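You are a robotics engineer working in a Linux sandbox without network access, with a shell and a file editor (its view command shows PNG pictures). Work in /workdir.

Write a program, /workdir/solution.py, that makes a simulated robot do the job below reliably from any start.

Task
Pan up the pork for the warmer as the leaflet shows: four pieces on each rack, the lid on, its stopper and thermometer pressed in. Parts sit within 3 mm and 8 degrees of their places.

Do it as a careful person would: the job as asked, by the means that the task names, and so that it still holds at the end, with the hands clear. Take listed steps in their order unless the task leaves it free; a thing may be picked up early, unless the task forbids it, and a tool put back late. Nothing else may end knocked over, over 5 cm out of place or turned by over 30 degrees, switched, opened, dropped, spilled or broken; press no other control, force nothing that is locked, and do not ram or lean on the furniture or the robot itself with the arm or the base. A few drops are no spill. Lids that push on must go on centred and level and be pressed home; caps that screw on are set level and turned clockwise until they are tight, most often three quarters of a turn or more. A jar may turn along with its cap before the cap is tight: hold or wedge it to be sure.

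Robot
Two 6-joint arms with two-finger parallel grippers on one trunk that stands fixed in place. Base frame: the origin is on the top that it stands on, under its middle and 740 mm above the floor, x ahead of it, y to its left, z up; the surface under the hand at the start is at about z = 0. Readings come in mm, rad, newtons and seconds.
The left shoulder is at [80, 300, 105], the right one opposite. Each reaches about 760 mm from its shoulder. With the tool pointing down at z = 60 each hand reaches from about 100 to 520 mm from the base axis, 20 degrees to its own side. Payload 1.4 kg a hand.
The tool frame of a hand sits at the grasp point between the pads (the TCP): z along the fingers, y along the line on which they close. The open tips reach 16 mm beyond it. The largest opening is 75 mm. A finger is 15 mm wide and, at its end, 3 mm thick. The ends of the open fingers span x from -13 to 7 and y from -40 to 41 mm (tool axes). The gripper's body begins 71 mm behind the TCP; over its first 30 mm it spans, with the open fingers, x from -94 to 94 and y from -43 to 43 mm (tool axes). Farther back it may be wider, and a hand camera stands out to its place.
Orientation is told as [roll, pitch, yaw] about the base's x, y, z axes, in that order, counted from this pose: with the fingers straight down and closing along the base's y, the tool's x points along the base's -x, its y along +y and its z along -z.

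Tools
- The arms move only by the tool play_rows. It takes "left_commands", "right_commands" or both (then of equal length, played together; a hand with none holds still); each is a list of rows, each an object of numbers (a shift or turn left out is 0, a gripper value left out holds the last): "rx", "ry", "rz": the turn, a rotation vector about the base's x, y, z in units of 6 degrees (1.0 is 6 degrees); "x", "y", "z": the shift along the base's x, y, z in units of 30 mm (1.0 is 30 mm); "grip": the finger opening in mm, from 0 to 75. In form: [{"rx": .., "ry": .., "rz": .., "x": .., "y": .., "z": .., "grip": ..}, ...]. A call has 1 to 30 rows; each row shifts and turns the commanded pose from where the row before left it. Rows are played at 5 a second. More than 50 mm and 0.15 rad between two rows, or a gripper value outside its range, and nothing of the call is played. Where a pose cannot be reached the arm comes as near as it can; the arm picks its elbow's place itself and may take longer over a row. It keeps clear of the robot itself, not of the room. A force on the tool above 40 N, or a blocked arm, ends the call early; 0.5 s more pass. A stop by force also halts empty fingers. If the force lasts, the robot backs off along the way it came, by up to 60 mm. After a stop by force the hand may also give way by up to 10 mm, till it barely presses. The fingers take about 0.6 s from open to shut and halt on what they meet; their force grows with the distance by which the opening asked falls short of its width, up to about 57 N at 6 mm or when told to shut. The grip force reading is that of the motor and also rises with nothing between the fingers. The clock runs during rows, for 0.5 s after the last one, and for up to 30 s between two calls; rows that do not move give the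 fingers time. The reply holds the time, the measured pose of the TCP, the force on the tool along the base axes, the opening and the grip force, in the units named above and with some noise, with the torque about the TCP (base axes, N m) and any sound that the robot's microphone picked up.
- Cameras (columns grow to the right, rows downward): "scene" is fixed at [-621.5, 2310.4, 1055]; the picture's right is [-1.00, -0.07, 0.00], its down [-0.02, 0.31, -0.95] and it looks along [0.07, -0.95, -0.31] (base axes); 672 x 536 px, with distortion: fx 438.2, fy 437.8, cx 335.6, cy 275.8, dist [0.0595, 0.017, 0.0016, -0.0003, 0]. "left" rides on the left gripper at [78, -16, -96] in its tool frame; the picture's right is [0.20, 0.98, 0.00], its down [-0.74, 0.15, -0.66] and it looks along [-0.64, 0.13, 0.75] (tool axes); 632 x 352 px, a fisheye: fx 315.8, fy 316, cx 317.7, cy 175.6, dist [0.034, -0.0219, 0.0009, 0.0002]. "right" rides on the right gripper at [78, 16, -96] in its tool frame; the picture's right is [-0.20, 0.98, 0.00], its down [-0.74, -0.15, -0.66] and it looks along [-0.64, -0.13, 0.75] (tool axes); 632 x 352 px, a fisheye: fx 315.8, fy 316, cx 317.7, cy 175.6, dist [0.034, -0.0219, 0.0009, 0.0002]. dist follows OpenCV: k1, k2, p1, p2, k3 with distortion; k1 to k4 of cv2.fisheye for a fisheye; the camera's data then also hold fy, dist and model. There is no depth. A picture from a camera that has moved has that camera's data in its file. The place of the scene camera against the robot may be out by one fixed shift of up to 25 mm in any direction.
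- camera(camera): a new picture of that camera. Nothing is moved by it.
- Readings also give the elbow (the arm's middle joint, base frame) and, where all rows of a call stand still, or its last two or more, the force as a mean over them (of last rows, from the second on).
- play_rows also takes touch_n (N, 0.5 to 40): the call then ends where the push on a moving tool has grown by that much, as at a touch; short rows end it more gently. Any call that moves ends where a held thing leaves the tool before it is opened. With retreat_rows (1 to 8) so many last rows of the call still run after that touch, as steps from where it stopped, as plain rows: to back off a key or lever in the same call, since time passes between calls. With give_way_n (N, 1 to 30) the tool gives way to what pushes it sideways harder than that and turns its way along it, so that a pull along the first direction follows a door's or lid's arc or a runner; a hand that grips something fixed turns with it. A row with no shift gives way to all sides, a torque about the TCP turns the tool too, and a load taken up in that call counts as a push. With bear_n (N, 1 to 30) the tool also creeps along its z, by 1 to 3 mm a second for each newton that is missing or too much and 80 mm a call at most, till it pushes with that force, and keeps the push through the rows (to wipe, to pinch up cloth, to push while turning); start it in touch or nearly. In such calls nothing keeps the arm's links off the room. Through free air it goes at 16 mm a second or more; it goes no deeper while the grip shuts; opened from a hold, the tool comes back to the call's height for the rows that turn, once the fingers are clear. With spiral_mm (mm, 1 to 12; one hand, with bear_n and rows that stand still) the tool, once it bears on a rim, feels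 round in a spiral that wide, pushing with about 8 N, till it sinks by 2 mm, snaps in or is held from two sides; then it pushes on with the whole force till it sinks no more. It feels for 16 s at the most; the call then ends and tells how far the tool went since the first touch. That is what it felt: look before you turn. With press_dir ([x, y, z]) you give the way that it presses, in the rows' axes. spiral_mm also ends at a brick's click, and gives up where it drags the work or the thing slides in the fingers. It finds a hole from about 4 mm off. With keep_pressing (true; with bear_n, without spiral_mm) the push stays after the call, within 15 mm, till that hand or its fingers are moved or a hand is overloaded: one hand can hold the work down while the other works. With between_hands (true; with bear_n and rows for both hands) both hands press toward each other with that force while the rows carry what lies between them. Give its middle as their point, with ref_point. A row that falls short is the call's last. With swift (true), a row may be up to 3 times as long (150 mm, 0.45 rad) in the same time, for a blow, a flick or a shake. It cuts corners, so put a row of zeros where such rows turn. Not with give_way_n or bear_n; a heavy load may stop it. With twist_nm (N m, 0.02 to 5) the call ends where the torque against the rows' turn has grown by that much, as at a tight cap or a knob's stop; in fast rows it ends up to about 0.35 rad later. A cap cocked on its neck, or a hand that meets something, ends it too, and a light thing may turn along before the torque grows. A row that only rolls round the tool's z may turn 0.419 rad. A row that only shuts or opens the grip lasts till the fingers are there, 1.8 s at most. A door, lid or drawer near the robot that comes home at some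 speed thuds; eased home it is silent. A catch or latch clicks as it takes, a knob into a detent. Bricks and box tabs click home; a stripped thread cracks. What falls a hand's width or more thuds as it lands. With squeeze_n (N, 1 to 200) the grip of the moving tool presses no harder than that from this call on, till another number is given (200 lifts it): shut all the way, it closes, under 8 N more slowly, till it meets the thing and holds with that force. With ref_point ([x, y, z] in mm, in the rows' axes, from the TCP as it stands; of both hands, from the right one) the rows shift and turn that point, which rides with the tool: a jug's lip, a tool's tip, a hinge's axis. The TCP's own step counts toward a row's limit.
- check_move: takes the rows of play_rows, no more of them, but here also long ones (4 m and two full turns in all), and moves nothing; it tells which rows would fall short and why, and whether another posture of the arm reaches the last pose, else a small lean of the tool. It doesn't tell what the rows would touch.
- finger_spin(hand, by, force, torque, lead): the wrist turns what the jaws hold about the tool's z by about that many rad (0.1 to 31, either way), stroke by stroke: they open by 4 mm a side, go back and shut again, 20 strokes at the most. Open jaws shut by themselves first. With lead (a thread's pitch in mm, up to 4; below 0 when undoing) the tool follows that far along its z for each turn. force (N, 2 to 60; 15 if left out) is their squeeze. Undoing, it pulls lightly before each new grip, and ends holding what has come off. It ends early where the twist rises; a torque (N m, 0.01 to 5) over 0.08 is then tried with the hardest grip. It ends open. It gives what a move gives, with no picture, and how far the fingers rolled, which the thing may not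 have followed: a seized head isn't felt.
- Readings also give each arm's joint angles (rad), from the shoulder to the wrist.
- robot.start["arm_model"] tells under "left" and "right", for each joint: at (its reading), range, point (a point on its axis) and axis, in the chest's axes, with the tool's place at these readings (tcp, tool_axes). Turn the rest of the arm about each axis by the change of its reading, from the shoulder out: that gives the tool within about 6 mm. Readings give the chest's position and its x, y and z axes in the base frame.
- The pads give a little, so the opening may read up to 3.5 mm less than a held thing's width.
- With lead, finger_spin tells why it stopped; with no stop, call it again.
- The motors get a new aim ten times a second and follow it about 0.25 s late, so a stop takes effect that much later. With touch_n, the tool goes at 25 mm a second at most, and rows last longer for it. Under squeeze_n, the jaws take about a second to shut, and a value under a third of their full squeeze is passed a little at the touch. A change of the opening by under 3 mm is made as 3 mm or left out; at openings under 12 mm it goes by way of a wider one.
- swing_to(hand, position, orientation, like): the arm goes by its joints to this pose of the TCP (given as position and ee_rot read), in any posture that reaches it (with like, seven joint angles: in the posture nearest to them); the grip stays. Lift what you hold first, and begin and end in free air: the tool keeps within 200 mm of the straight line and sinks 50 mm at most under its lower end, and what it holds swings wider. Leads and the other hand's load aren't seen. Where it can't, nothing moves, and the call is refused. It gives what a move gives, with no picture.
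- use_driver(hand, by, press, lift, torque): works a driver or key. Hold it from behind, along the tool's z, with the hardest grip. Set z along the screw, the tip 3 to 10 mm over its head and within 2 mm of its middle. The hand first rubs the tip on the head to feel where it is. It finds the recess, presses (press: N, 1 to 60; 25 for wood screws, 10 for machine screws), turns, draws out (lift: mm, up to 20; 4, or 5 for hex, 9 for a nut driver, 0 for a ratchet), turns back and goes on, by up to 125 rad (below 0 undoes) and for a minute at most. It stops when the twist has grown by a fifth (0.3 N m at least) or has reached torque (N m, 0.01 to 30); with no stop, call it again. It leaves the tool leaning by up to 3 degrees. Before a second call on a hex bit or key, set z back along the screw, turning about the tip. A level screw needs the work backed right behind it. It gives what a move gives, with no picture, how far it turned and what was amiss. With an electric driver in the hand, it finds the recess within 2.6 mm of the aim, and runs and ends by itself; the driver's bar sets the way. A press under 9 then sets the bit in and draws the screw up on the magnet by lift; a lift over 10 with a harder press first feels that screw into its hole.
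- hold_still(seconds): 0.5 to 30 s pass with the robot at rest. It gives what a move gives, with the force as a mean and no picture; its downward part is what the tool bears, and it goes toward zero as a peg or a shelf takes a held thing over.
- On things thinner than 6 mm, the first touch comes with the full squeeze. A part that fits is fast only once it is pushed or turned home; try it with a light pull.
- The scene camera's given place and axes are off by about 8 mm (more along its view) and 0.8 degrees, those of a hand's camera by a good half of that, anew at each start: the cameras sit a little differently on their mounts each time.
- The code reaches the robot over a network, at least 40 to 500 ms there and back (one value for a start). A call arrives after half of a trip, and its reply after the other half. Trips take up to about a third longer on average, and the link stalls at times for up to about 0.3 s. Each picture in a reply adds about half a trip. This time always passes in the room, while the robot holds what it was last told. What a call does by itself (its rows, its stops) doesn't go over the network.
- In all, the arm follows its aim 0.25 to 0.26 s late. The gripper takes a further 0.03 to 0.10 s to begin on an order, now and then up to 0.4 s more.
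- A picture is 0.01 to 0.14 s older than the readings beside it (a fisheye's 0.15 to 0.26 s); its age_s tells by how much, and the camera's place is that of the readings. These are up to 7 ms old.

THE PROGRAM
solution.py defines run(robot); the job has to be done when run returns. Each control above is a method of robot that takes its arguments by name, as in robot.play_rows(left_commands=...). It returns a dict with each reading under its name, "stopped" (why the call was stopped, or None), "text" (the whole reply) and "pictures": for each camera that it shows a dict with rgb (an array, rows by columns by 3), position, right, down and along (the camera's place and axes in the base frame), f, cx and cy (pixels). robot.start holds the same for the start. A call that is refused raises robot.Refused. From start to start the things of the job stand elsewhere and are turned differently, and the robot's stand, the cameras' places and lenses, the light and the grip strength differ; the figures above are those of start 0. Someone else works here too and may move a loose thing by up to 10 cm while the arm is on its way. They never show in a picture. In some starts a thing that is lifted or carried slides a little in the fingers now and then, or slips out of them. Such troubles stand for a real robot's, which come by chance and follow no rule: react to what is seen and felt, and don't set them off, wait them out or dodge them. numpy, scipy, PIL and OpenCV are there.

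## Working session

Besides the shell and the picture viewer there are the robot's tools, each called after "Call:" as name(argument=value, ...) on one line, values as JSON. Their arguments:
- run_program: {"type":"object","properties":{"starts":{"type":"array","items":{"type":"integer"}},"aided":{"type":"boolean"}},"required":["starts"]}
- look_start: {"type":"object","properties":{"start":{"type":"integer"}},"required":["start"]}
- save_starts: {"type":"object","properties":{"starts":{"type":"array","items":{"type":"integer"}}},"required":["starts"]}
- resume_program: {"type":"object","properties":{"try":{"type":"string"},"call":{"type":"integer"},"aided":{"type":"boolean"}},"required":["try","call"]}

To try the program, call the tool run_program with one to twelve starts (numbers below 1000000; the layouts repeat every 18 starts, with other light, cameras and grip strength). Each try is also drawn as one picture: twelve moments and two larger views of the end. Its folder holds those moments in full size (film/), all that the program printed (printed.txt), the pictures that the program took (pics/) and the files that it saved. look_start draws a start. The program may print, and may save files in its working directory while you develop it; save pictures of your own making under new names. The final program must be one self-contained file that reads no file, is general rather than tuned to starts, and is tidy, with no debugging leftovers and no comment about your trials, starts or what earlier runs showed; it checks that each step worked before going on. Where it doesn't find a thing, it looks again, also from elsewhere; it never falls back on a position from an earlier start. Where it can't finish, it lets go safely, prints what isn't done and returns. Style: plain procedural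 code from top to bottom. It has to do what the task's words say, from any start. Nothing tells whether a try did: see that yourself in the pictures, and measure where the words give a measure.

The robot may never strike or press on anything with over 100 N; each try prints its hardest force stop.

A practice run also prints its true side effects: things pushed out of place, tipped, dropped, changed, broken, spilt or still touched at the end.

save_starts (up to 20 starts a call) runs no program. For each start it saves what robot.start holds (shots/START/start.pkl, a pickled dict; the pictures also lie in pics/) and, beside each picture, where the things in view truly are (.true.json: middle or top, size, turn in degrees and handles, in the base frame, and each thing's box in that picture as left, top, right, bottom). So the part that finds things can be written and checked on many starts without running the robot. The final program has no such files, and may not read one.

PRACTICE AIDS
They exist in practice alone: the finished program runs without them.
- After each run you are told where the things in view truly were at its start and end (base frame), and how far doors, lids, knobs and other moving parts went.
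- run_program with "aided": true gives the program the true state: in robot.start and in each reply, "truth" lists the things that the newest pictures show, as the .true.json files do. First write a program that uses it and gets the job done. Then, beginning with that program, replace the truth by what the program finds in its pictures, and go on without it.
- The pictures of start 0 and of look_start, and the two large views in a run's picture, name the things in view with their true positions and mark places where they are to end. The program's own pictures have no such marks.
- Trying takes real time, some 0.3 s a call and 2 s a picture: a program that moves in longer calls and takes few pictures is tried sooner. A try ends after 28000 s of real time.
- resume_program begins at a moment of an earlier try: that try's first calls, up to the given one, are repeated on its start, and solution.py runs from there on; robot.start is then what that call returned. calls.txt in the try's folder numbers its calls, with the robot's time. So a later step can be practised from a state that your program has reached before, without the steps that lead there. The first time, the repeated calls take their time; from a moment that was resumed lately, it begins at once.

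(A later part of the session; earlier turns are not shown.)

```bash
cd /workdir; wc -l src/*.py dev/*.py; cat dev/mk.sh; ls runs | tail -30
```

```text
   179 src/a_base.py
   138 src/b_models.py
   170 src/c_fit.py
    72 src/d_search.py
   262 src/e_filter.py
   124 src/f_find.py
   120 src/g_space.py
   114 src/h_move.py
   236 src/i_look.py
   152 src/j_plan.py
   169 src/k_handle.py
    84 src/l_job.py
    31 dev/b1.py
    10 dev/b2.py
    35 dev/ba.py
    20 dev/c1.py
     9 dev/cam.py
    16 dev/cv1.py
    37 dev/data.py
    30 dev/e1.py
    25 dev/e2.py
    31 dev/e3.py
    31 dev/e4.py
    11 dev/ed.py
    16 dev/f1.py
    13 dev/f2.py
     9 dev/f3.py
    25 dev/f4.py
    38 dev/g1.py
    44 dev/g2.py
    67 dev/g3.py
    57 dev/g4.py
     9 dev/g5.py
    65 dev/geo.py
     4 dev/h.py
    35 dev/items.py
    46 dev/k1.py
    10 dev/k2.py
     5 dev/k3.py
    17 dev/kin.py
    22 dev/layouts.py
    60 dev/lcal.py
    55 dev/lcal2.py
    11 dev/leaf.py
    50 dev/lfit.py
    34 dev/lfit2.py
    34 dev/lib.py
    30 dev/logs.py
    12 dev/m.py
    17 dev/mont.py
    12 dev/mount.py
    19 dev/moves.py
    12 dev/o1.py
    22 dev/p1.py
    11 dev/p2.py
    33 dev/p3.py
    18 dev/p4.py
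    20 dev/p5.py
    15 dev/q1.py
     8 dev/q2.py
    11 dev/q3.py
    23 dev/q4.py
    12 dev/q5.py
    12 dev/q6.py
    12 dev/q7.py
    12 dev/q8.py
    11 dev/r.py
    19 dev/s1.py
    51 dev/s2.py
   174 dev/shim.py
    34 dev/snap.py
    37 dev/sv.py
    31 dev/sv2.py
    15 dev/t.py
    41 dev/t1.py
    14 dev/t10.py
    18 dev/t2.py
    19 dev/t3.py
     9 dev/t4.py
    35 dev/t5.py
    10 dev/t6.py
    16 dev/t7.py
    18 dev/t8.py
    32 dev/t9.py
    13 dev/tr1.py
    19 dev/u1.py
    11 dev/u2.py
     8 dev/u3.py
    21 dev/u4.py
    15 dev/u5.py
    23 dev/u6.py
    14 dev/u7.py
    18 dev/u8.py
    11 dev/u9.py
     8 dev/v.py
    10 dev/w1.py
    16 dev/w2.py
    16 dev/w3.py
    15 dev/w4.py
    14 dev/w5.py
    12 dev/w6.py
     8 dev/w7.py
    19 dev/w8.py
    17 dev/ws.py
   112 dev/xlib.py
    11 dev/z.py
  4138 total
#!/bin/bash
# [MODE=x] mk.sh [run call] : development build;  mk.sh final : clean build
cd /workdir
cat src/[a-y]_*.py > solution.py
[ "$1" = final ] && exit
cat dev/shim.py >> solution.py
[ -n "$1" ] && sed -i "s|^_RESUME = None|_RESUME = ('/workdir/runs/$1', $2)|" solution.py
[ -n "$CAP" ] && sed -i "s|^_CAP = .*|_CAP = $CAP|" solution.py
[ -n "$MODE" ] && sed -i "s|^_MODE = None|_MODE = '$MODE'|" solution.py
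python3 -c "import solution"
006_start9
007_start15
007_start4
007_start9
008_start13
008_start2
008_start4
008_start9
009_start0
009_start1
009_start10
009_start11
009_start13
009_start14
009_start15
009_start2
009_start3
009_start4
009_start5
009_start8
010_start0
010_start1
010_start10
010_start13
010_start15
010_start16
010_start3
010_start4
010_start5
010_start7
```

```bash
cd /workdir; cat src/a_base.py src/b_models.py
```

```text
"""Pan up the pork: two racks with four pieces each, then the lid, its stopper and its thermometer.

Lengths are in mm and poses are 4 x 4 matrices in the frame of the table.  The hand cameras fit
models of the parts; one Kalman filter holds the poses of the parts and the errors of both arms.
"""
import re
from contextlib import suppress
from itertools import chain, islice, product

import cv2
import numpy as np
from scipy.sparse.csgraph import dijkstra
from scipy.spatial.transform import Rotation


class Record:
    """A bag of named values."""

    def __init__(self, **values):
        vars(self).update(values)


class Setback(Exception):
    """A step went wrong in a way that a fresh look and another try may mend."""


# ------------------------------------------------------------------ poses

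UP = np.array([0.0, 0.0, 1.0])
DEG = np.pi / 180


def shift(x=0.0, y=0.0, z=0.0):
    pose = np.eye(4)
    pose[:3, 3] = x, y, z
    return pose


def turn(axis, angle):
    """Rotation about axis 0, 1 or 2; an array of angles gives a stack of poses."""
    angle = np.asarray(angle, float)
    pose = np.zeros(angle.shape + (4, 4))
    i, j = (axis + 1) % 3, (axis + 2) % 3
    pose[..., axis, axis] = pose[..., 3, 3] = 1
    pose[..., i, i] = pose[..., j, j] = np.cos(angle)
    pose[..., j, i] = np.sin(angle)
    pose[..., i, j] = -np.sin(angle)
    return pose


def inverse(pose):
    return np.linalg.inv(pose)


def carry(pose, points):
    return points @ np.swapaxes(pose[..., :3, :3], -1, -2) + pose[..., None, :3, 3]


def nudge(pose, step):
    """Shift a pose by step[:3] and turn it about its own origin by the rotation vector step[3:]."""
    moved = pose.copy()
    moved[:3, :3] = cv2.Rodrigues(np.array(step[3:], float))[0] @ pose[:3, :3]
    moved[:3, 3] += step[:3]
    return moved


def difference(pose, origin):
    """The step that nudges origin to pose."""
    rotation = Rotation.from_matrix(pose[:3, :3] @ origin[:3, :3].T)
    return np.r_[pose[:3, 3] - origin[:3, 3], rotation.as_rotvec()]


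def heading(pose):
    return np.arctan2(pose[1, 0], pose[0, 0])


def length(vectors):
    return np.sqrt(np.sum(np.square(vectors), axis=-1))


def unit(vectors):
    return vectors / (length(vectors)[..., None] + 1e-9)


# ------------------------------------------------------------------ arms

SIDE = {"left": 1.0, "right": -1.0}
JOINT_LOW = np.array([-2.583, -1.536, 0.40, -1.536, 0.25, -2.059])
JOINT_HIGH = np.array([3.019, 2.059, 3.054, 1.536, 2.89, 2.059])
UPPER_ARM, FOREARM, ELBOW_BEND = 264.0, np.hypot(60, 245), np.arctan2(60, 245)
TCP_FROM_WRIST = np.array([44.0, 0.0, 166.3])
FINGERS_DOWN = turn(1, np.pi)


def mount(hand):
    return shift(60, 300 * SIDE[hand], 105)


def links(hand, joints):
    """Frames of the six links and of the tool, for one set of joint angles or a stack of them."""
    side, q = SIDE[hand], np.moveaxis(np.asarray(joints, float), -1, 0)
    frames = [mount(hand) @ turn(2, -side * q[0])]
    for step in (shift(20) @ turn(1, q[1]), shift(z=UPPER_ARM) @ turn(1, q[2]),
                 shift(-60, 0, 245) @ turn(1, q[3]), shift(z=74) @ turn(0, side * (np.pi / 2 - q[4])),
                 turn(2, -side * q[5]), shift(*TCP_FROM_WRIST)):
        frames.append(frames[-1] @ step)
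    return np.stack(frames, -3)


def solve_joints(hand, tool):
    """Joint angles for tool poses; NaN where the wrist is out of reach."""
    side = SIDE[hand]
    wrist = tool[..., :3, 3] - tool[..., :3, :3] @ TCP_FROM_WRIST - mount(hand)[:3, 3]
    azimuth = np.arctan2(wrist[..., 1], wrist[..., 0])
    local = turn(2, -azimuth) @ tool
    pitch = np.arctan2(local[..., 0, 2], local[..., 2, 2]) % (2 * np.pi)
    swing = np.arcsin(np.clip(-local[..., 1, 2], -1, 1))
    rest = turn(0, -swing) @ turn(1, -pitch) @ local
    out = np.hypot(wrist[..., 0], wrist[..., 1]) - 20 - 74 * np.sin(pitch)
    rise = wrist[..., 2] - 74 * np.cos(pitch)
    cosine = (out ** 2 + rise ** 2 - UPPER_ARM ** 2 - FOREARM ** 2) / (2 * UPPER_ARM * FOREARM)
    bend = np.arccos(np.where(np.abs(cosine) < 1, cosine, np.nan))
    shoulder = np.arctan2(out, rise) - np.arctan2(FOREARM * np.sin(bend), UPPER_ARM + FOREARM * np.cos(bend))
    elbow = bend + ELBOW_BEND
    return np.stack([-side * azimuth, shoulder, elbow, pitch - shoulder - elbow, np.pi / 2 - side * swing,
                     -side * np.arctan2(rest[..., 1, 0], rest[..., 0, 0])], -1)


def joint_room(joints):
    """Angle left to the nearest joint limit; negative where there is no solution."""
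    return np.nan_to_num(np.minimum(joints - JOINT_LOW, JOINT_HIGH - joints).min(-1), nan=-1.0)


def joint_axes(hand, frames):
    side = SIDE[hand]
    return np.stack([frames[..., link, :3, axis] * sign for link, (axis, sign) in
                     enumerate([(2, -side), (1, 1), (1, 1), (1, 1), (0, -side), (2, -side)])], -2)


def weight_torques(hand, frames, load=0.0):
    """Torque in N m that the arm's own weight and a load in kg put on each joint."""
    origins = frames[..., :3, 3]
    along = frames[..., 6, :3, 2]
    masses = [(1, 1.47, (origins[..., 1, :] + origins[..., 2, :]) / 2),
              (2, 0.98, (origins[..., 2, :] + origins[..., 3, :]) / 2),
              (3, 0.46, (origins[..., 3, :] + origins[..., 4, :]) / 2),
              (4, 0.35, origins[..., 4, :] + 10 * along),
              (5, 0.60, origins[..., 4, :] + 80 * along), (5, load, origins[..., 6, :])]
    axes, torques = joint_axes(hand, frames), np.zeros(frames.shape[:-3] + (6,))
    for link, mass, centre in masses:
        lever = centre[..., None, :] - origins[..., :link + 1, :]
        torques[..., :link + 1] += 9.81e-3 * mass * (lever[..., 0] * axes[..., :link + 1, 1]
                                                     - lever[..., 1] * axes[..., :link + 1, 0])
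    return torques


# ------------------------------------------------------------------ cameras

FOCAL, CENTRE = np.array([315.8, 316.0]), np.array([317.7, 175.6])
DISTORTION = (0.034, -0.0219, 0.0009, 0.0002)
WIDTH, HEIGHT = 632, 352


def camera_mount(hand):
    side = SIDE[hand]
    axes = [[0.2028 * side, 0.9792, 0], [-0.7386, 0.1529 * side, -0.6566], [-0.643, 0.1332 * side, 0.7542]]
    pose = shift(78, -16.2 * side, -96.3)
    pose[:3, :3] = Rotation.from_matrix(np.transpose(axes)).as_matrix()
    return pose


def project(points):
    """Pixels of points given in the frame of a hand camera."""
    radius = np.hypot(points[..., 0], points[..., 1]) + 1e-9
    angle = np.minimum(np.arctan2(radius, points[..., 2]), 1.5)
    bent = angle * np.polyval(DISTORTION[::-1] + (1.0,), angle ** 2)
    return CENTRE + FOCAL * points[..., :2] * (bent / radius)[..., None]


# ------------------------------------------------------------------ models of the things

GREY, MEAT, RED, BLUE, MOTTLE = range(5)


def strip(corners, spacing, radius=0.0, bright=0, face=(0, 0), up=UP, channel=GREY):
    """Edge samples along a polyline.

    A row holds the point, the tangent, the brighter side, the direction that it shows to, the radius
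    if it is a bright bar, and the picture channel.  Sides count outward from a counterclockwise loop.
    """
    corners = np.array(corners, float)
    steps = np.diff(corners, axis=0)
    ends = np.r_[0, np.cumsum(length(steps))]
    count = max(round(ends[-1] / spacing), 1)
    places = (np.arange(count) + 0.5) * ends[-1] / count
    index = np.searchsorted(ends, places) - 1
    tangents = unit(steps[index])
    outward = unit(np.cross(tangents, up))
    return np.column_stack([corners[index] + (places - ends[index])[:, None] * tangents, tangents, bright * outward,
                            face[0] * outward + face[1] * np.array(up), np.full(count, radius), np.full(count, channel)])


def loop(half_x, half_y, corner, z, x=0.0, y=0.0):
    """A closed counterclockwise rectangle with round corners."""
    arcs = []
    for quarter, signs in enumerate([(1, 1), (-1, 1), (-1, -1), (1, -1)]):
        angles = (quarter + np.linspace(0, 1, 7)) * np.pi / 2
        centre = np.multiply(signs, (half_x - corner, half_y - corner)) + (x, y)
        arcs.append(np.c_[centre + corner * np.c_[np.cos(angles), np.sin(angles)], np.full(7, z)])
    return np.vstack(arcs + [arcs[0][:1]])


def ring(radius, z, x=0.0, y=0.0):
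    return loop(radius, radius, radius, z, x, y)


def slab(half_x, half_y, corner, low, high, x=0.0, y=0.0, wall=1e3):
    """An upright solid over a rounded rectangle; hollow if a wall thickness is given."""
    return np.array([x, y, (low + high) / 2, half_x - corner, half_y - corner, (high - low) / 2, corner, wall])


def distance_to(solids, points, beyond):
    """Signed distance from points to the nearest of the (pose, slabs) solids, exact up to beyond."""
    flat = points.reshape(-1, 3)
    nearest = np.full(len(flat), beyond + 1.0)
    for pose, slabs in solids:
        local = (flat - pose[:3, 3]) @ pose[:3, :3]
        size = slabs[:, 3:6] + slabs[:, 6:7] * [1, 1, 0] + beyond
        close = np.all((local > (slabs[:, :3] - size).min(0)) & (local < (slabs[:, :3] + size).max(0)), 1)
        if close.any():
            x, y, z = np.moveaxis(np.abs(local[close, None] - slabs[:, :3]) - slabs[:, 3:6], -1, 0)
            side = np.hypot(np.maximum(x, 0), np.maximum(y, 0)) + np.minimum(np.maximum(x, y), 0) - slabs[:, 6]
            side = np.maximum(side, -side - slabs[:, 7])
            gap = np.hypot(np.maximum(side, 0), np.maximum(z, 0)) + np.minimum(np.maximum(side, z), 0)
            nearest[close] = np.minimum(nearest[close], gap.min(1))
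    return nearest.reshape(points.shape[:-1])


def model(name, slabs, edges=(), bodies=(), **options):
    """A kind of thing; its origin lies on the surface that it stands on.

    slabs fill its volume, edges are its visible lines, and bodies are convex parts known by their outline.
    sketch, if given, stands in for both in the search.  twins are the moves after which it looks much the same.
    """
    traits = dict(channel=GREY, roughness=0.3, spacing=3.0, needed=0.45, period=np.pi, opaque=True, mass=0.02,
                  sketch=[], twins=[])
    return Record(name=name, slabs=np.array(slabs), edges=np.vstack([np.zeros((0, 14)), *edges]), bodies=list(bodies),
                  **{**traits, **options})


def rack_model(name, deck, half_width):
    """Wires along x at the height deck, raised cross bars, a tab in the middle and four legs."""
    bars = (-133.6, -73.5, 73.5, 133.6)
    edges = [strip([(-128, y, deck), (128, y, deck)], 8 if abs(y) == 60 else 24, 1.2) for y in range(-60, 61, 12)]
    edges += [strip([(x, -56, deck + 6.9), (x, 56, deck + 6.9)], 4, 1.5) for x in bars]
    edges += [strip([(0, -22, deck + 32.3), (0, 22, deck + 32.3)], 4, 2)]
    slabs = [slab(136, 62, 0, deck - 2, deck + 1.5), slab(2, 25, 0, deck, deck + 33)]
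    slabs += [slab(1.5, 62, 0, deck, deck + 8.5, x) for x in bars]
    slabs += [slab(2, 2, 0, 0, deck, x, y) for x in (-116, 116) for y in (2 - half_width, half_width - 2)]
    return model(name, slabs, edges, mass=0.15, twins=[shift(y=12 * wires) for wires in (-3, -2, -1, 1, 2, 3)])


def lathe(*profile):
    """Corners of a round convex body from (radius, z) pairs."""
    return np.vstack([ring(radius, z) for radius, z in profile])


def skin(profile, spacing):
    """Samples all over a loaf that is given by the half length, half width and height of its contours."""
    parts = []
    for low, high in zip(profile, profile[1:]):
        _, out, up = high - low
        count = round(np.hypot(out, up) / spacing)
        for x, y, z in low + np.outer(np.arange(count) + 0.5, high - low) / count:
            parts.append(strip(loop(x, y, y, z), spacing, face=unit(np.array([up, -out]))))
    return np.vstack(parts)


PAN_FLOOR, LOW_DECK, TALL_DECK, GRATE_TOP = 4.0, 7.9, 60.4, 18.0
GROMMET_X, GROMMET_Z, HANDLE_Z = 73.5, 78.5, 105.0
PORK_BOX = np.array([104.0, 46.0])
PORK_PROFILE = np.array([(30, 1, 0), (41, 12, 0.3), (46, 17, 2.5), (50.3, 19.5, 10), (50.4, 20.5, 20), (44, 17.5, 32),
                         (33, 10.5, 38.6), (23, 0.5, 40)])
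PAN = model("pan", [slab(158, 92, 39, 55, 60, wall=9), slab(151, 86, 34, 0, 55, wall=5), slab(145, 80, 30, 0, PAN_FLOOR)],
            [strip(loop(149.3, 83, 31, 59.8), 7, bright=1), strip(loop(157.6, 91.9, 39.7, 59.3), 7),
             strip(loop(146.6, 81.4, 29.6, 2.2), 7, bright=1, face=(1, -0.25))], needed=0.4)
LOW_RACK = rack_model("low rack", LOW_DECK, 62.5)
TALL_RACK = rack_model("tall rack", TALL_DECK, 76)
LID = model("lid", [slab(157, 91, 39, 0, 8), slab(148, 82, 30, 8, 40), slab(145, 79, 27, 40, 68), slab(137, 71, 20, 68, 76),
                    slab(40, 6, 6, 99, 112), slab(6, 6, 6, 76, 99, -34), slab(6, 6, 6, 76, 99, 34)],
            [strip([(-24, 0, HANDLE_Z), (24, 0, HANDLE_Z)], 3, 6)]
            + [strip(ring(8, 80.2, x), 3, bright=-1, face=(1, 0.1)) for x in (-34, 34)]
            + [strip(ring(radius, z, side * GROMMET_X), spacing, bright=bright) for side, radius, z, spacing, bright in
               ((-1, 11.3, GROMMET_Z, 3, -1), (-1, 6, 77.2, 2.4, 1), (1, 9.1, GROMMET_Z, 3, -1), (1, 2.6, 77.2, 1.6, 1))],
            [loop(157, 91.2, 39.5, 5.5),
             np.vstack([loop(144.6 + more, 78.7 + more, 27 + more, z) for more, z in ((3.9, 7), (0, 59), (-2.8, 65.7), (-14, 74.7))])],
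            sketch=[strip(loop(157, 91.2, 39.5, 5.5), 16), strip(loop(142, 76, 24, 66), 24), strip([(-30, 0, HANDLE_Z), (30, 0, HANDLE_Z)], 2, 6)]
            + [strip(ring(10, GROMMET_Z, x), 3, bright=-1) for x in (-GROMMET_X, GROMMET_X)], 
            twins=[turn(2, np.pi)], spacing=7.0, needed=0.4, mass=0.45)
GRATE = model("grate", [slab(152, 140, 4, 0, 13.5), slab(152, 128, 0, 13.5, GRATE_TOP)],
              [strip([(-146, y, 17), (146, y, 17)], 20, 1.5) for y in np.linspace(-126.4, 126.4, 15)]
              + [strip(loop(151, 137.4, 4, 11.4), 8)], needed=0.35, opaque=False)
PORK = model("pork", [slab(50, 21.5, 20, 0, 28), slab(44, 16, 15, 28, 40)],
             bodies=[np.vstack([loop(x, y, y, z) for x, y, z in PORK_PROFILE[2:-1]])], skin=skin(PORK_PROFILE, 2.5),
             channel=MEAT, roughness=2.0, spacing=4.0, needed=0.4, mass=0.1)
STOPPER = model("stopper", [slab(5.3, 5.3, 5.3, 0, 8), slab(13, 13, 13, 8, 12), slab(8.5, 8.5, 8.5, 12, 28.5)],
                bodies=[lathe((4.6, 0), (5.3, 1), (5.3, 7.9)), lathe((12.7, 7.9), (12.7, 10.8), (7.5, 13)),
                        lathe((7.5, 13), (8.5, 25.8), (7.1, 27.7))], channel=RED, spacing=1.5, period=0.0)
THERMOMETER = model("thermometer", [slab(2.2, 2.2, 2.2, 0, 21.5), slab(7.5, 7.5, 7.5, 21.5, 25.5), slab(21, 21, 21, 25.5, 38)],
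                    [strip(ring(19.1, 37.7), 2.5, bright=-1, face=(-1, 0.3)), strip(ring(21, 35.6), 2.5, bright=-1, face=(1, -0.1))],
                    [lathe((2.2, 0), (2.2, 22)), lathe((7.5, 21.5), (7.5, 26)), lathe((19.7, 25.5), (21, 27.6), (21, 35.5), (19.1, 37.7))],
                    spacing=2.5, needed=0.5, period=0.0)
HOLDER = model("holder", [slab(60, 22, 0, 0, 30), slab(81, 11, 0, 0, 5)],
               bodies=[np.vstack([loop(58.5, 20.5, 0, z) for z in (0, 30)])], channel=BLUE, roughness=1.0, needed=0.35)
LEAFLET = model("leaflet", [slab(212, 96 - z / 4, 0, z, z + 45, y=z / 4) for z in range(0, 265, 45)],
                [strip([(-210, -94, 3), (210, -94, 3), (210, 42, 265), (-210, 42, 265), (-210, -94, 3)], 12,
                       bright=-1, up=(0, -0.89, 0.46))], roughness=2.0, needed=0.35, period=2 * np.pi)
```

```bash
cd /workdir; cat src/c_fit.py src/d_search.py
```

```text
# ------------------------------------------------------------------ fitting a model to a picture

NEAR = np.array([5, 5, 7, 2 * DEG, 2 * DEG, 3 * DEG])


def carry_edges(pose, edges):
    directions = edges[:, 3:12].reshape(-1, 3, 3) @ pose[:3, :3].T
    return np.hstack([carry(pose, edges[:, :3]), directions.reshape(-1, 9), edges[:, 12:]])


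def edges_of(kind, pose, camera):
    """The model's edges in the table frame, with the outline that its round bodies show to this camera."""
    return carry_edges(pose, np.vstack([kind.edges] + outline(kind, (inverse(pose) @ camera)[:3, 3])))


def outline(kind, eye):
    """Edge samples round the union of the model's convex bodies, as seen from eye."""
    ahead = unit(-eye)
    across = unit(np.cross(ahead, np.eye(3)[np.argmin(np.abs(ahead))]))
    plane = np.stack([across, np.cross(ahead, across)], 1)
    rims = []
    for body in kind.bodies:
        depths = (body - eye) @ ahead / length(eye)
        flat = np.float32((body - eye) @ plane / depths[:, None])
        order = cv2.convexHull(flat, returnPoints=False)[:, 0]
        order = np.r_[order, order[0]]
        rims.append((flat[order], depths[order]))
    parts = []
    for flat, depths in rims:
        part = strip(flat @ plane.T, kind.spacing, bright=0 if kind.channel == GREY else -1, up=ahead, channel=kind.channel)
        ends = np.r_[0, np.cumsum(length(np.diff(flat, axis=0)))]
        depth = np.interp((np.arange(len(part)) + 0.5) * ends[-1] / len(part), ends, depths)
        clear = np.ones(len(part), bool)
        for other, _ in rims:
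            if other is not flat:
                clear &= [cv2.pointPolygonTest(other, point, True) < -0.3 for point in (part[:, :3] @ plane).tolist()]
        part[:, :3] = eye + (part[:, :3] - eye) * depth[:, None]
        parts.append(part[clear])
    return parts


def sample(image, pixels):
    flat = np.float32(pixels).reshape(len(pixels), -1, 2)
    return cv2.remap(image, flat, None, cv2.INTER_LINEAR, borderMode=cv2.BORDER_REPLICATE).reshape(pixels.shape[:-1])


def in_picture(view, points):
    """Which points lie in the part of the picture that the fingers leave free."""
    pixels = project(carry(inverse(view.camera), points))
    inside = np.all((pixels > 0) & (pixels < [WIDTH - 1, HEIGHT - 1]), -1)
    columns, rows = np.moveaxis(np.where(inside[..., None], pixels, 0).round().astype(int), -1, 0)
    return inside & view.free[rows, columns]


def facing(view, edges):
    back = unit(view.camera[:3, 3] - edges[:, :3])
    return (np.sum(back * edges[:, 9:12], 1) >= 0) & (length(np.cross(back, edges[:, 3:6])) > 0.2)


def in_sight(view, edges, screens=(), backdrops=()):
    """Which edge samples face the camera, lie in the picture, are behind no screen and before no backdrop."""
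    back = view.camera[:3, 3] - edges[:, :3]
    seen = facing(view, edges) & in_picture(view, edges[:, :3])
    for solids, steps in ((screens, np.r_[0, np.geomspace(4, 260, 24)]), (backdrops, -np.arange(5, 200, 12))):
        if len(solids) and seen.any():
            steps = np.minimum(steps, length(back[seen])[:, None] - 30)
            rays = edges[seen, None, :3] + steps[..., None] * unit(back[seen])[:, None]
            seen[seen] = distance_to(solids, rays, 1).min(1) > 1
    return seen


def profiles(view, edges, centre, reach):
    """How strongly each edge shows at half-pixel steps across it, and how a change of pose moves it."""
    into_camera = inverse(view.camera)
    points = edges[:, :3]
    pixels = project(carry(into_camera, points))
    slopes = np.stack([project(carry(into_camera, points + step)) - pixels for step in np.eye(3)], 1)
    along = unit(np.einsum("ni,nij->nj", edges[:, 3:6], slopes))
    across = along[:, ::-1] * [1, -1]
    gradient = np.einsum("nij,nj->ni", slopes, across)
    offsets = np.arange(-reach, reach + 0.1, 0.5)
    is_bar = edges[:, 12] > 0
    half_width = np.where(is_bar, np.maximum(length(gradient) * edges[:, 12], 0.9), 0)
    sides = np.stack([-half_width + 0.8, -half_width - 0.8, half_width + 0.8, half_width - 0.8], 1)
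    spots = (pixels[:, None, None, None] + (sides[:, :, None] + offsets)[..., None, None] * across[:, None, None, None]
             + np.array([-1.5, 0, 1.5])[:, None] * along[:, None, None, None])
    values = np.zeros(spots.shape[:3])
    for channel in np.unique(edges[:, 13]).astype(int):
        chosen = edges[:, 13] == channel
        values[chosen] = sample(view.images[channel], spots[chosen]).mean(-1)
    rise, fall = values[:, 0] - values[:, 1], values[:, 3] - values[:, 2]
    sign = np.sign(np.sum(gradient * edges[:, 6:9], 1))[:, None]
    strength = np.where(is_bar[:, None], (rise + fall) / 2 - np.abs(rise - fall) / 4,
                        np.where(sign == 0, np.abs(rise), rise * sign))
    return strength, np.hstack([gradient, np.cross(points - centre, gradient)])


def peaks(strength):
    """Offsets in pixels and weights of the local maxima of each profile."""
    before, here, after = strength[:, :-2], strength[:, 1:-1], strength[:, 2:]
    is_peak = (here >= before) & (here > after) & (here > 0.025)
    offsets = (np.arange(here.shape[1]) - (here.shape[1] - 1) / 2) / 2
    offsets = offsets + 0.25 * (before - after) / np.minimum(before - 2 * here + after, -1e-6)
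    return np.where(is_peak, offsets, 0), np.where(is_peak, np.tanh(here / 0.12), 0)


def best_guess(strength, jacobian, spread):
    """The change of pose, drawn from its spread, that puts the most samples on edges."""
    random = np.random.default_rng(0)
    root, rows = np.linalg.cholesky(spread), np.arange(len(strength))
    response = np.float32(np.pad(np.tanh(np.maximum(strength, 0) / 0.15), ((0, 0), (1, 1))))
    middle = response.shape[1] // 2
    chosen = np.zeros((1, 6))
    for size, count in ((1.1, 1500), (0.45, 60), (0.2, 50), (0.08, 40)):
        blur = max(size * middle / 16, 1)
        smooth = cv2.GaussianBlur(response, (0, 1), blur, sigmaY=0.01)
        draws = np.vstack([chosen, (chosen + size * random.normal(size=(count, len(chosen), 6))).reshape(-1, 6)])
        columns = np.clip(np.rint(2 * draws @ (jacobian @ root).T).astype(int) + middle, 0, 2 * middle)
        scores = smooth[rows, columns].mean(1) - 0.002 * length(draws) ** 2
        chosen = draws[np.argsort(-scores)[:10]]
    return root @ chosen[0]


def fit(view, kind, expected, spread, hidden_by=(), start=None):
    """Fit a model near its expected pose, or near start; gives the pose, its spread and how well it matched.

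    score is the part of the visible edges that was found beyond chance, share the part that was visible.
    """
    pose, firmness = expected if start is None else start, np.linalg.inv(spread)
    for stage, width in enumerate((0, 1.5, 1.0, 0.7)):
        edges = edges_of(kind, pose, view.camera)
        if stage < 2 or kind.bodies:
            seen = in_sight(view, edges, *hidden_by)
        if seen.sum() < 12:
            return Record(pose=expected, score=0.0, share=0.0, surprise=0.0)
        share, edges = seen.sum() / max(facing(view, edges).sum(), seen.sum()), edges[seen]
        if stage == 0:
            jacobian = profiles(view, edges, pose[:3, 3], 0)[1]
            near = spread if start is None else np.linalg.inv(firmness + np.diag(NEAR ** -2.0))
            reach = np.ceil(min(3 * np.percentile(np.sqrt(np.sum(jacobian @ near * jacobian, 1)), 80), 30))
            if reach > 3:
                pose = nudge(pose, best_guess(*profiles(view, edges, pose[:3, 3], reach), near))
            continue
        slack = np.hypot(1, kind.roughness * FOCAL[0] / np.median(length(edges[:, :3] - view.camera[:3, 3])))
        width *= slack
        reach = np.ceil(5 * width)
        strength, jacobian = profiles(view, edges, pose[:3, 3], reach)
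        offsets, weights = peaks(strength)
        so_far, step = difference(pose, expected), np.zeros(6)
        for _ in range(4):
            belief = weights * np.exp(-0.5 * ((offsets - (jacobian @ step)[:, None]) / width) ** 2)
            total = belief.sum(1)
            trust = total / (total + 0.15) / slack ** 2
            target = np.sum(belief * offsets, 1) / (total + 1e-9)
            information = firmness + jacobian.T @ (jacobian * trust[:, None])
            step = np.linalg.solve(information, jacobian.T @ (trust * target) - firmness @ so_far)
        pose = nudge(pose, step)
    chance = min(weights.sum(1).mean() * 1.25 * width / (reach - 0.5), 0.8)
    step = difference(pose, expected)
    return Record(pose=pose, spread=np.linalg.inv(information), step=step, surprise=step @ firmness @ step,
                  score=(belief.max(1).mean() - chance) / (1 - chance), share=share, edges=edges, found=belief.max(1))


def best_twin(view, kind, pose, hidden_by):
    """Of a pose and those in which the thing looks much the same, the move to the one that matches best, and its fit."""
    moves = [np.eye(4), *kind.twins]
    fits = [fit(view, kind, pose @ move, np.diag(NEAR / 5) ** 2, hidden_by) for move in moves]
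    return max(zip(moves, fits), key=lambda pair: pair[1].score * pair[1].share ** 0.1)


# ------------------------------------------------------------------ searching a picture

CELL, MARGIN = 6.0, 40
DIRECTIONS = np.arange(12) * np.pi / 12


def ground(centre, radius, z, cell):
    """A level square grid of points, indexed by x and then by y."""
    steps = np.arange(-radius, radius, cell) + cell / 2
    x, y = np.meshgrid(centre[0] + steps, centre[1] + steps, indexing="ij")
    return np.stack([x, y, np.full_like(x, z)], -1)


def edge_maps(view, channel, centre, radius, z):
    """Per direction and per cell of a level plane: how clearly a step up, a step down, a bar or any step shows."""
    points = ground(centre, radius, z, CELL / 2)
    seen = in_picture(view, points) & (length(points - view.camera[:3, 3]) < 750)
    flat = sample(view.images[channel], project(carry(inverse(view.camera), points)))
    dx, dy, dxx, dyy, dxy = (cv2.Sobel(flat, -1, in_y, in_x, scale=0.25)
                             for in_x, in_y in ((1, 0), (0, 1), (2, 0), (0, 2), (1, 1)))
    slope, twist = np.hypot(dx, dy) + 1e-6, np.hypot(dxx - dyy, 2 * dxy) + 1e-6
    step_size = np.tanh(slope / 0.15) * seen
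    bar_size = np.tanh(np.maximum(twist - dxx - dyy, 0) / 0.4) * seen
    maps = []
    for angle in np.float32(DIRECTIONS):
        cosine = (dx * np.cos(angle) + dy * np.sin(angle)) / slope
        double = ((dyy - dxx) * np.cos(2 * angle) - 2 * dxy * np.sin(2 * angle)) / twist
        layers = [size * np.maximum(1 - (1 - agreement) / fade, 0) for size, agreement, fade in
                  ((step_size, cosine, 0.1), (step_size, -cosine, 0.1), (bar_size, double, 0.4))]
        maps.append([cv2.dilate(layer, np.ones((4, 4)))[1::2, 1::2] for layer in layers])
    maps = np.array(maps)
    maps = np.concatenate([maps, maps[:, :2].max(1, keepdims=True)], 1)
    return np.int8(100 * (maps - 0.6 * maps.mean(0)))


def template(kind, rest):
    """About a hundred edge samples that show from anywhere above a thing."""
    if kind.sketch and rest[2, 2] > 0.99:
        return np.vstack(kind.sketch) + np.eye(14)[2] * rest[2, 3]
    edges = edges_of(kind, rest, shift(z=2000))
    if kind.bodies:
        edges[len(kind.edges):, 2] = edges[len(kind.edges):, 2].mean()
    edges = edges[edges[:, 11] >= 0]
    return edges[::max(len(edges) // 110, 1)]


def search(view, kind, rest, centre, radius, count, cache):
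    """The turns and level shifts of the pose rest, within radius of centre, that best explain a picture."""
    size = 2 * round(radius / CELL)
    edges = template(kind, rest)
    levels = [(kind.channel, z) for z in np.round(edges[:, 2] / 16 + 0.01) * 16]
    for channel, z in set(levels) - set(cache):
        cache[channel, z] = edge_maps(view, channel, centre, (size / 2 + MARGIN) * CELL, z)
    normals = np.cross(edges[:, 3:6], UP)
    polarity = np.sign(np.sum(normals * edges[:, 6:9], 1))
    yaws = np.arange(0, (kind.period if rest[2, 2] > 0.99 else 2 * np.pi) + 0.01, 4 * DEG)
    scores = np.zeros((len(yaws), size, size), np.int16)
    for score, yaw in zip(scores, yaws):
        cells = np.rint(carry(turn(2, yaw), edges[:, :3])[:, :2] / CELL).astype(int) + MARGIN
        facing = np.rint((np.arctan2(normals[:, 1], normals[:, 0]) + yaw + np.pi * (polarity < 0)) * 12 / np.pi) % 24
        layers = np.where(edges[:, 12] > 0, 2, np.where(polarity == 0, 3, facing // 12))
        for (i, j), level, direction, layer in zip(cells.tolist(), levels, (facing % 12).astype(int), layers.astype(int)):
            score += cache[level][direction, layer, i:i + size, j:j + size]
    best, best_yaw, poses = scores.max(0), yaws[scores.argmax(0)], []
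    while len(poses) < count and best.max() > 15 * len(edges):
        i, j = np.unravel_index(best.argmax(), best.shape)
        x, y = centre[:2] + (np.array([i, j]) - size / 2 + 0.5) * CELL
        poses.append(shift(x, y) @ turn(2, best_yaw[i, j]) @ rest)
        best[max(i - 4, 0):i + 5, max(j - 4, 0):j + 5] = 0
    return poses
```

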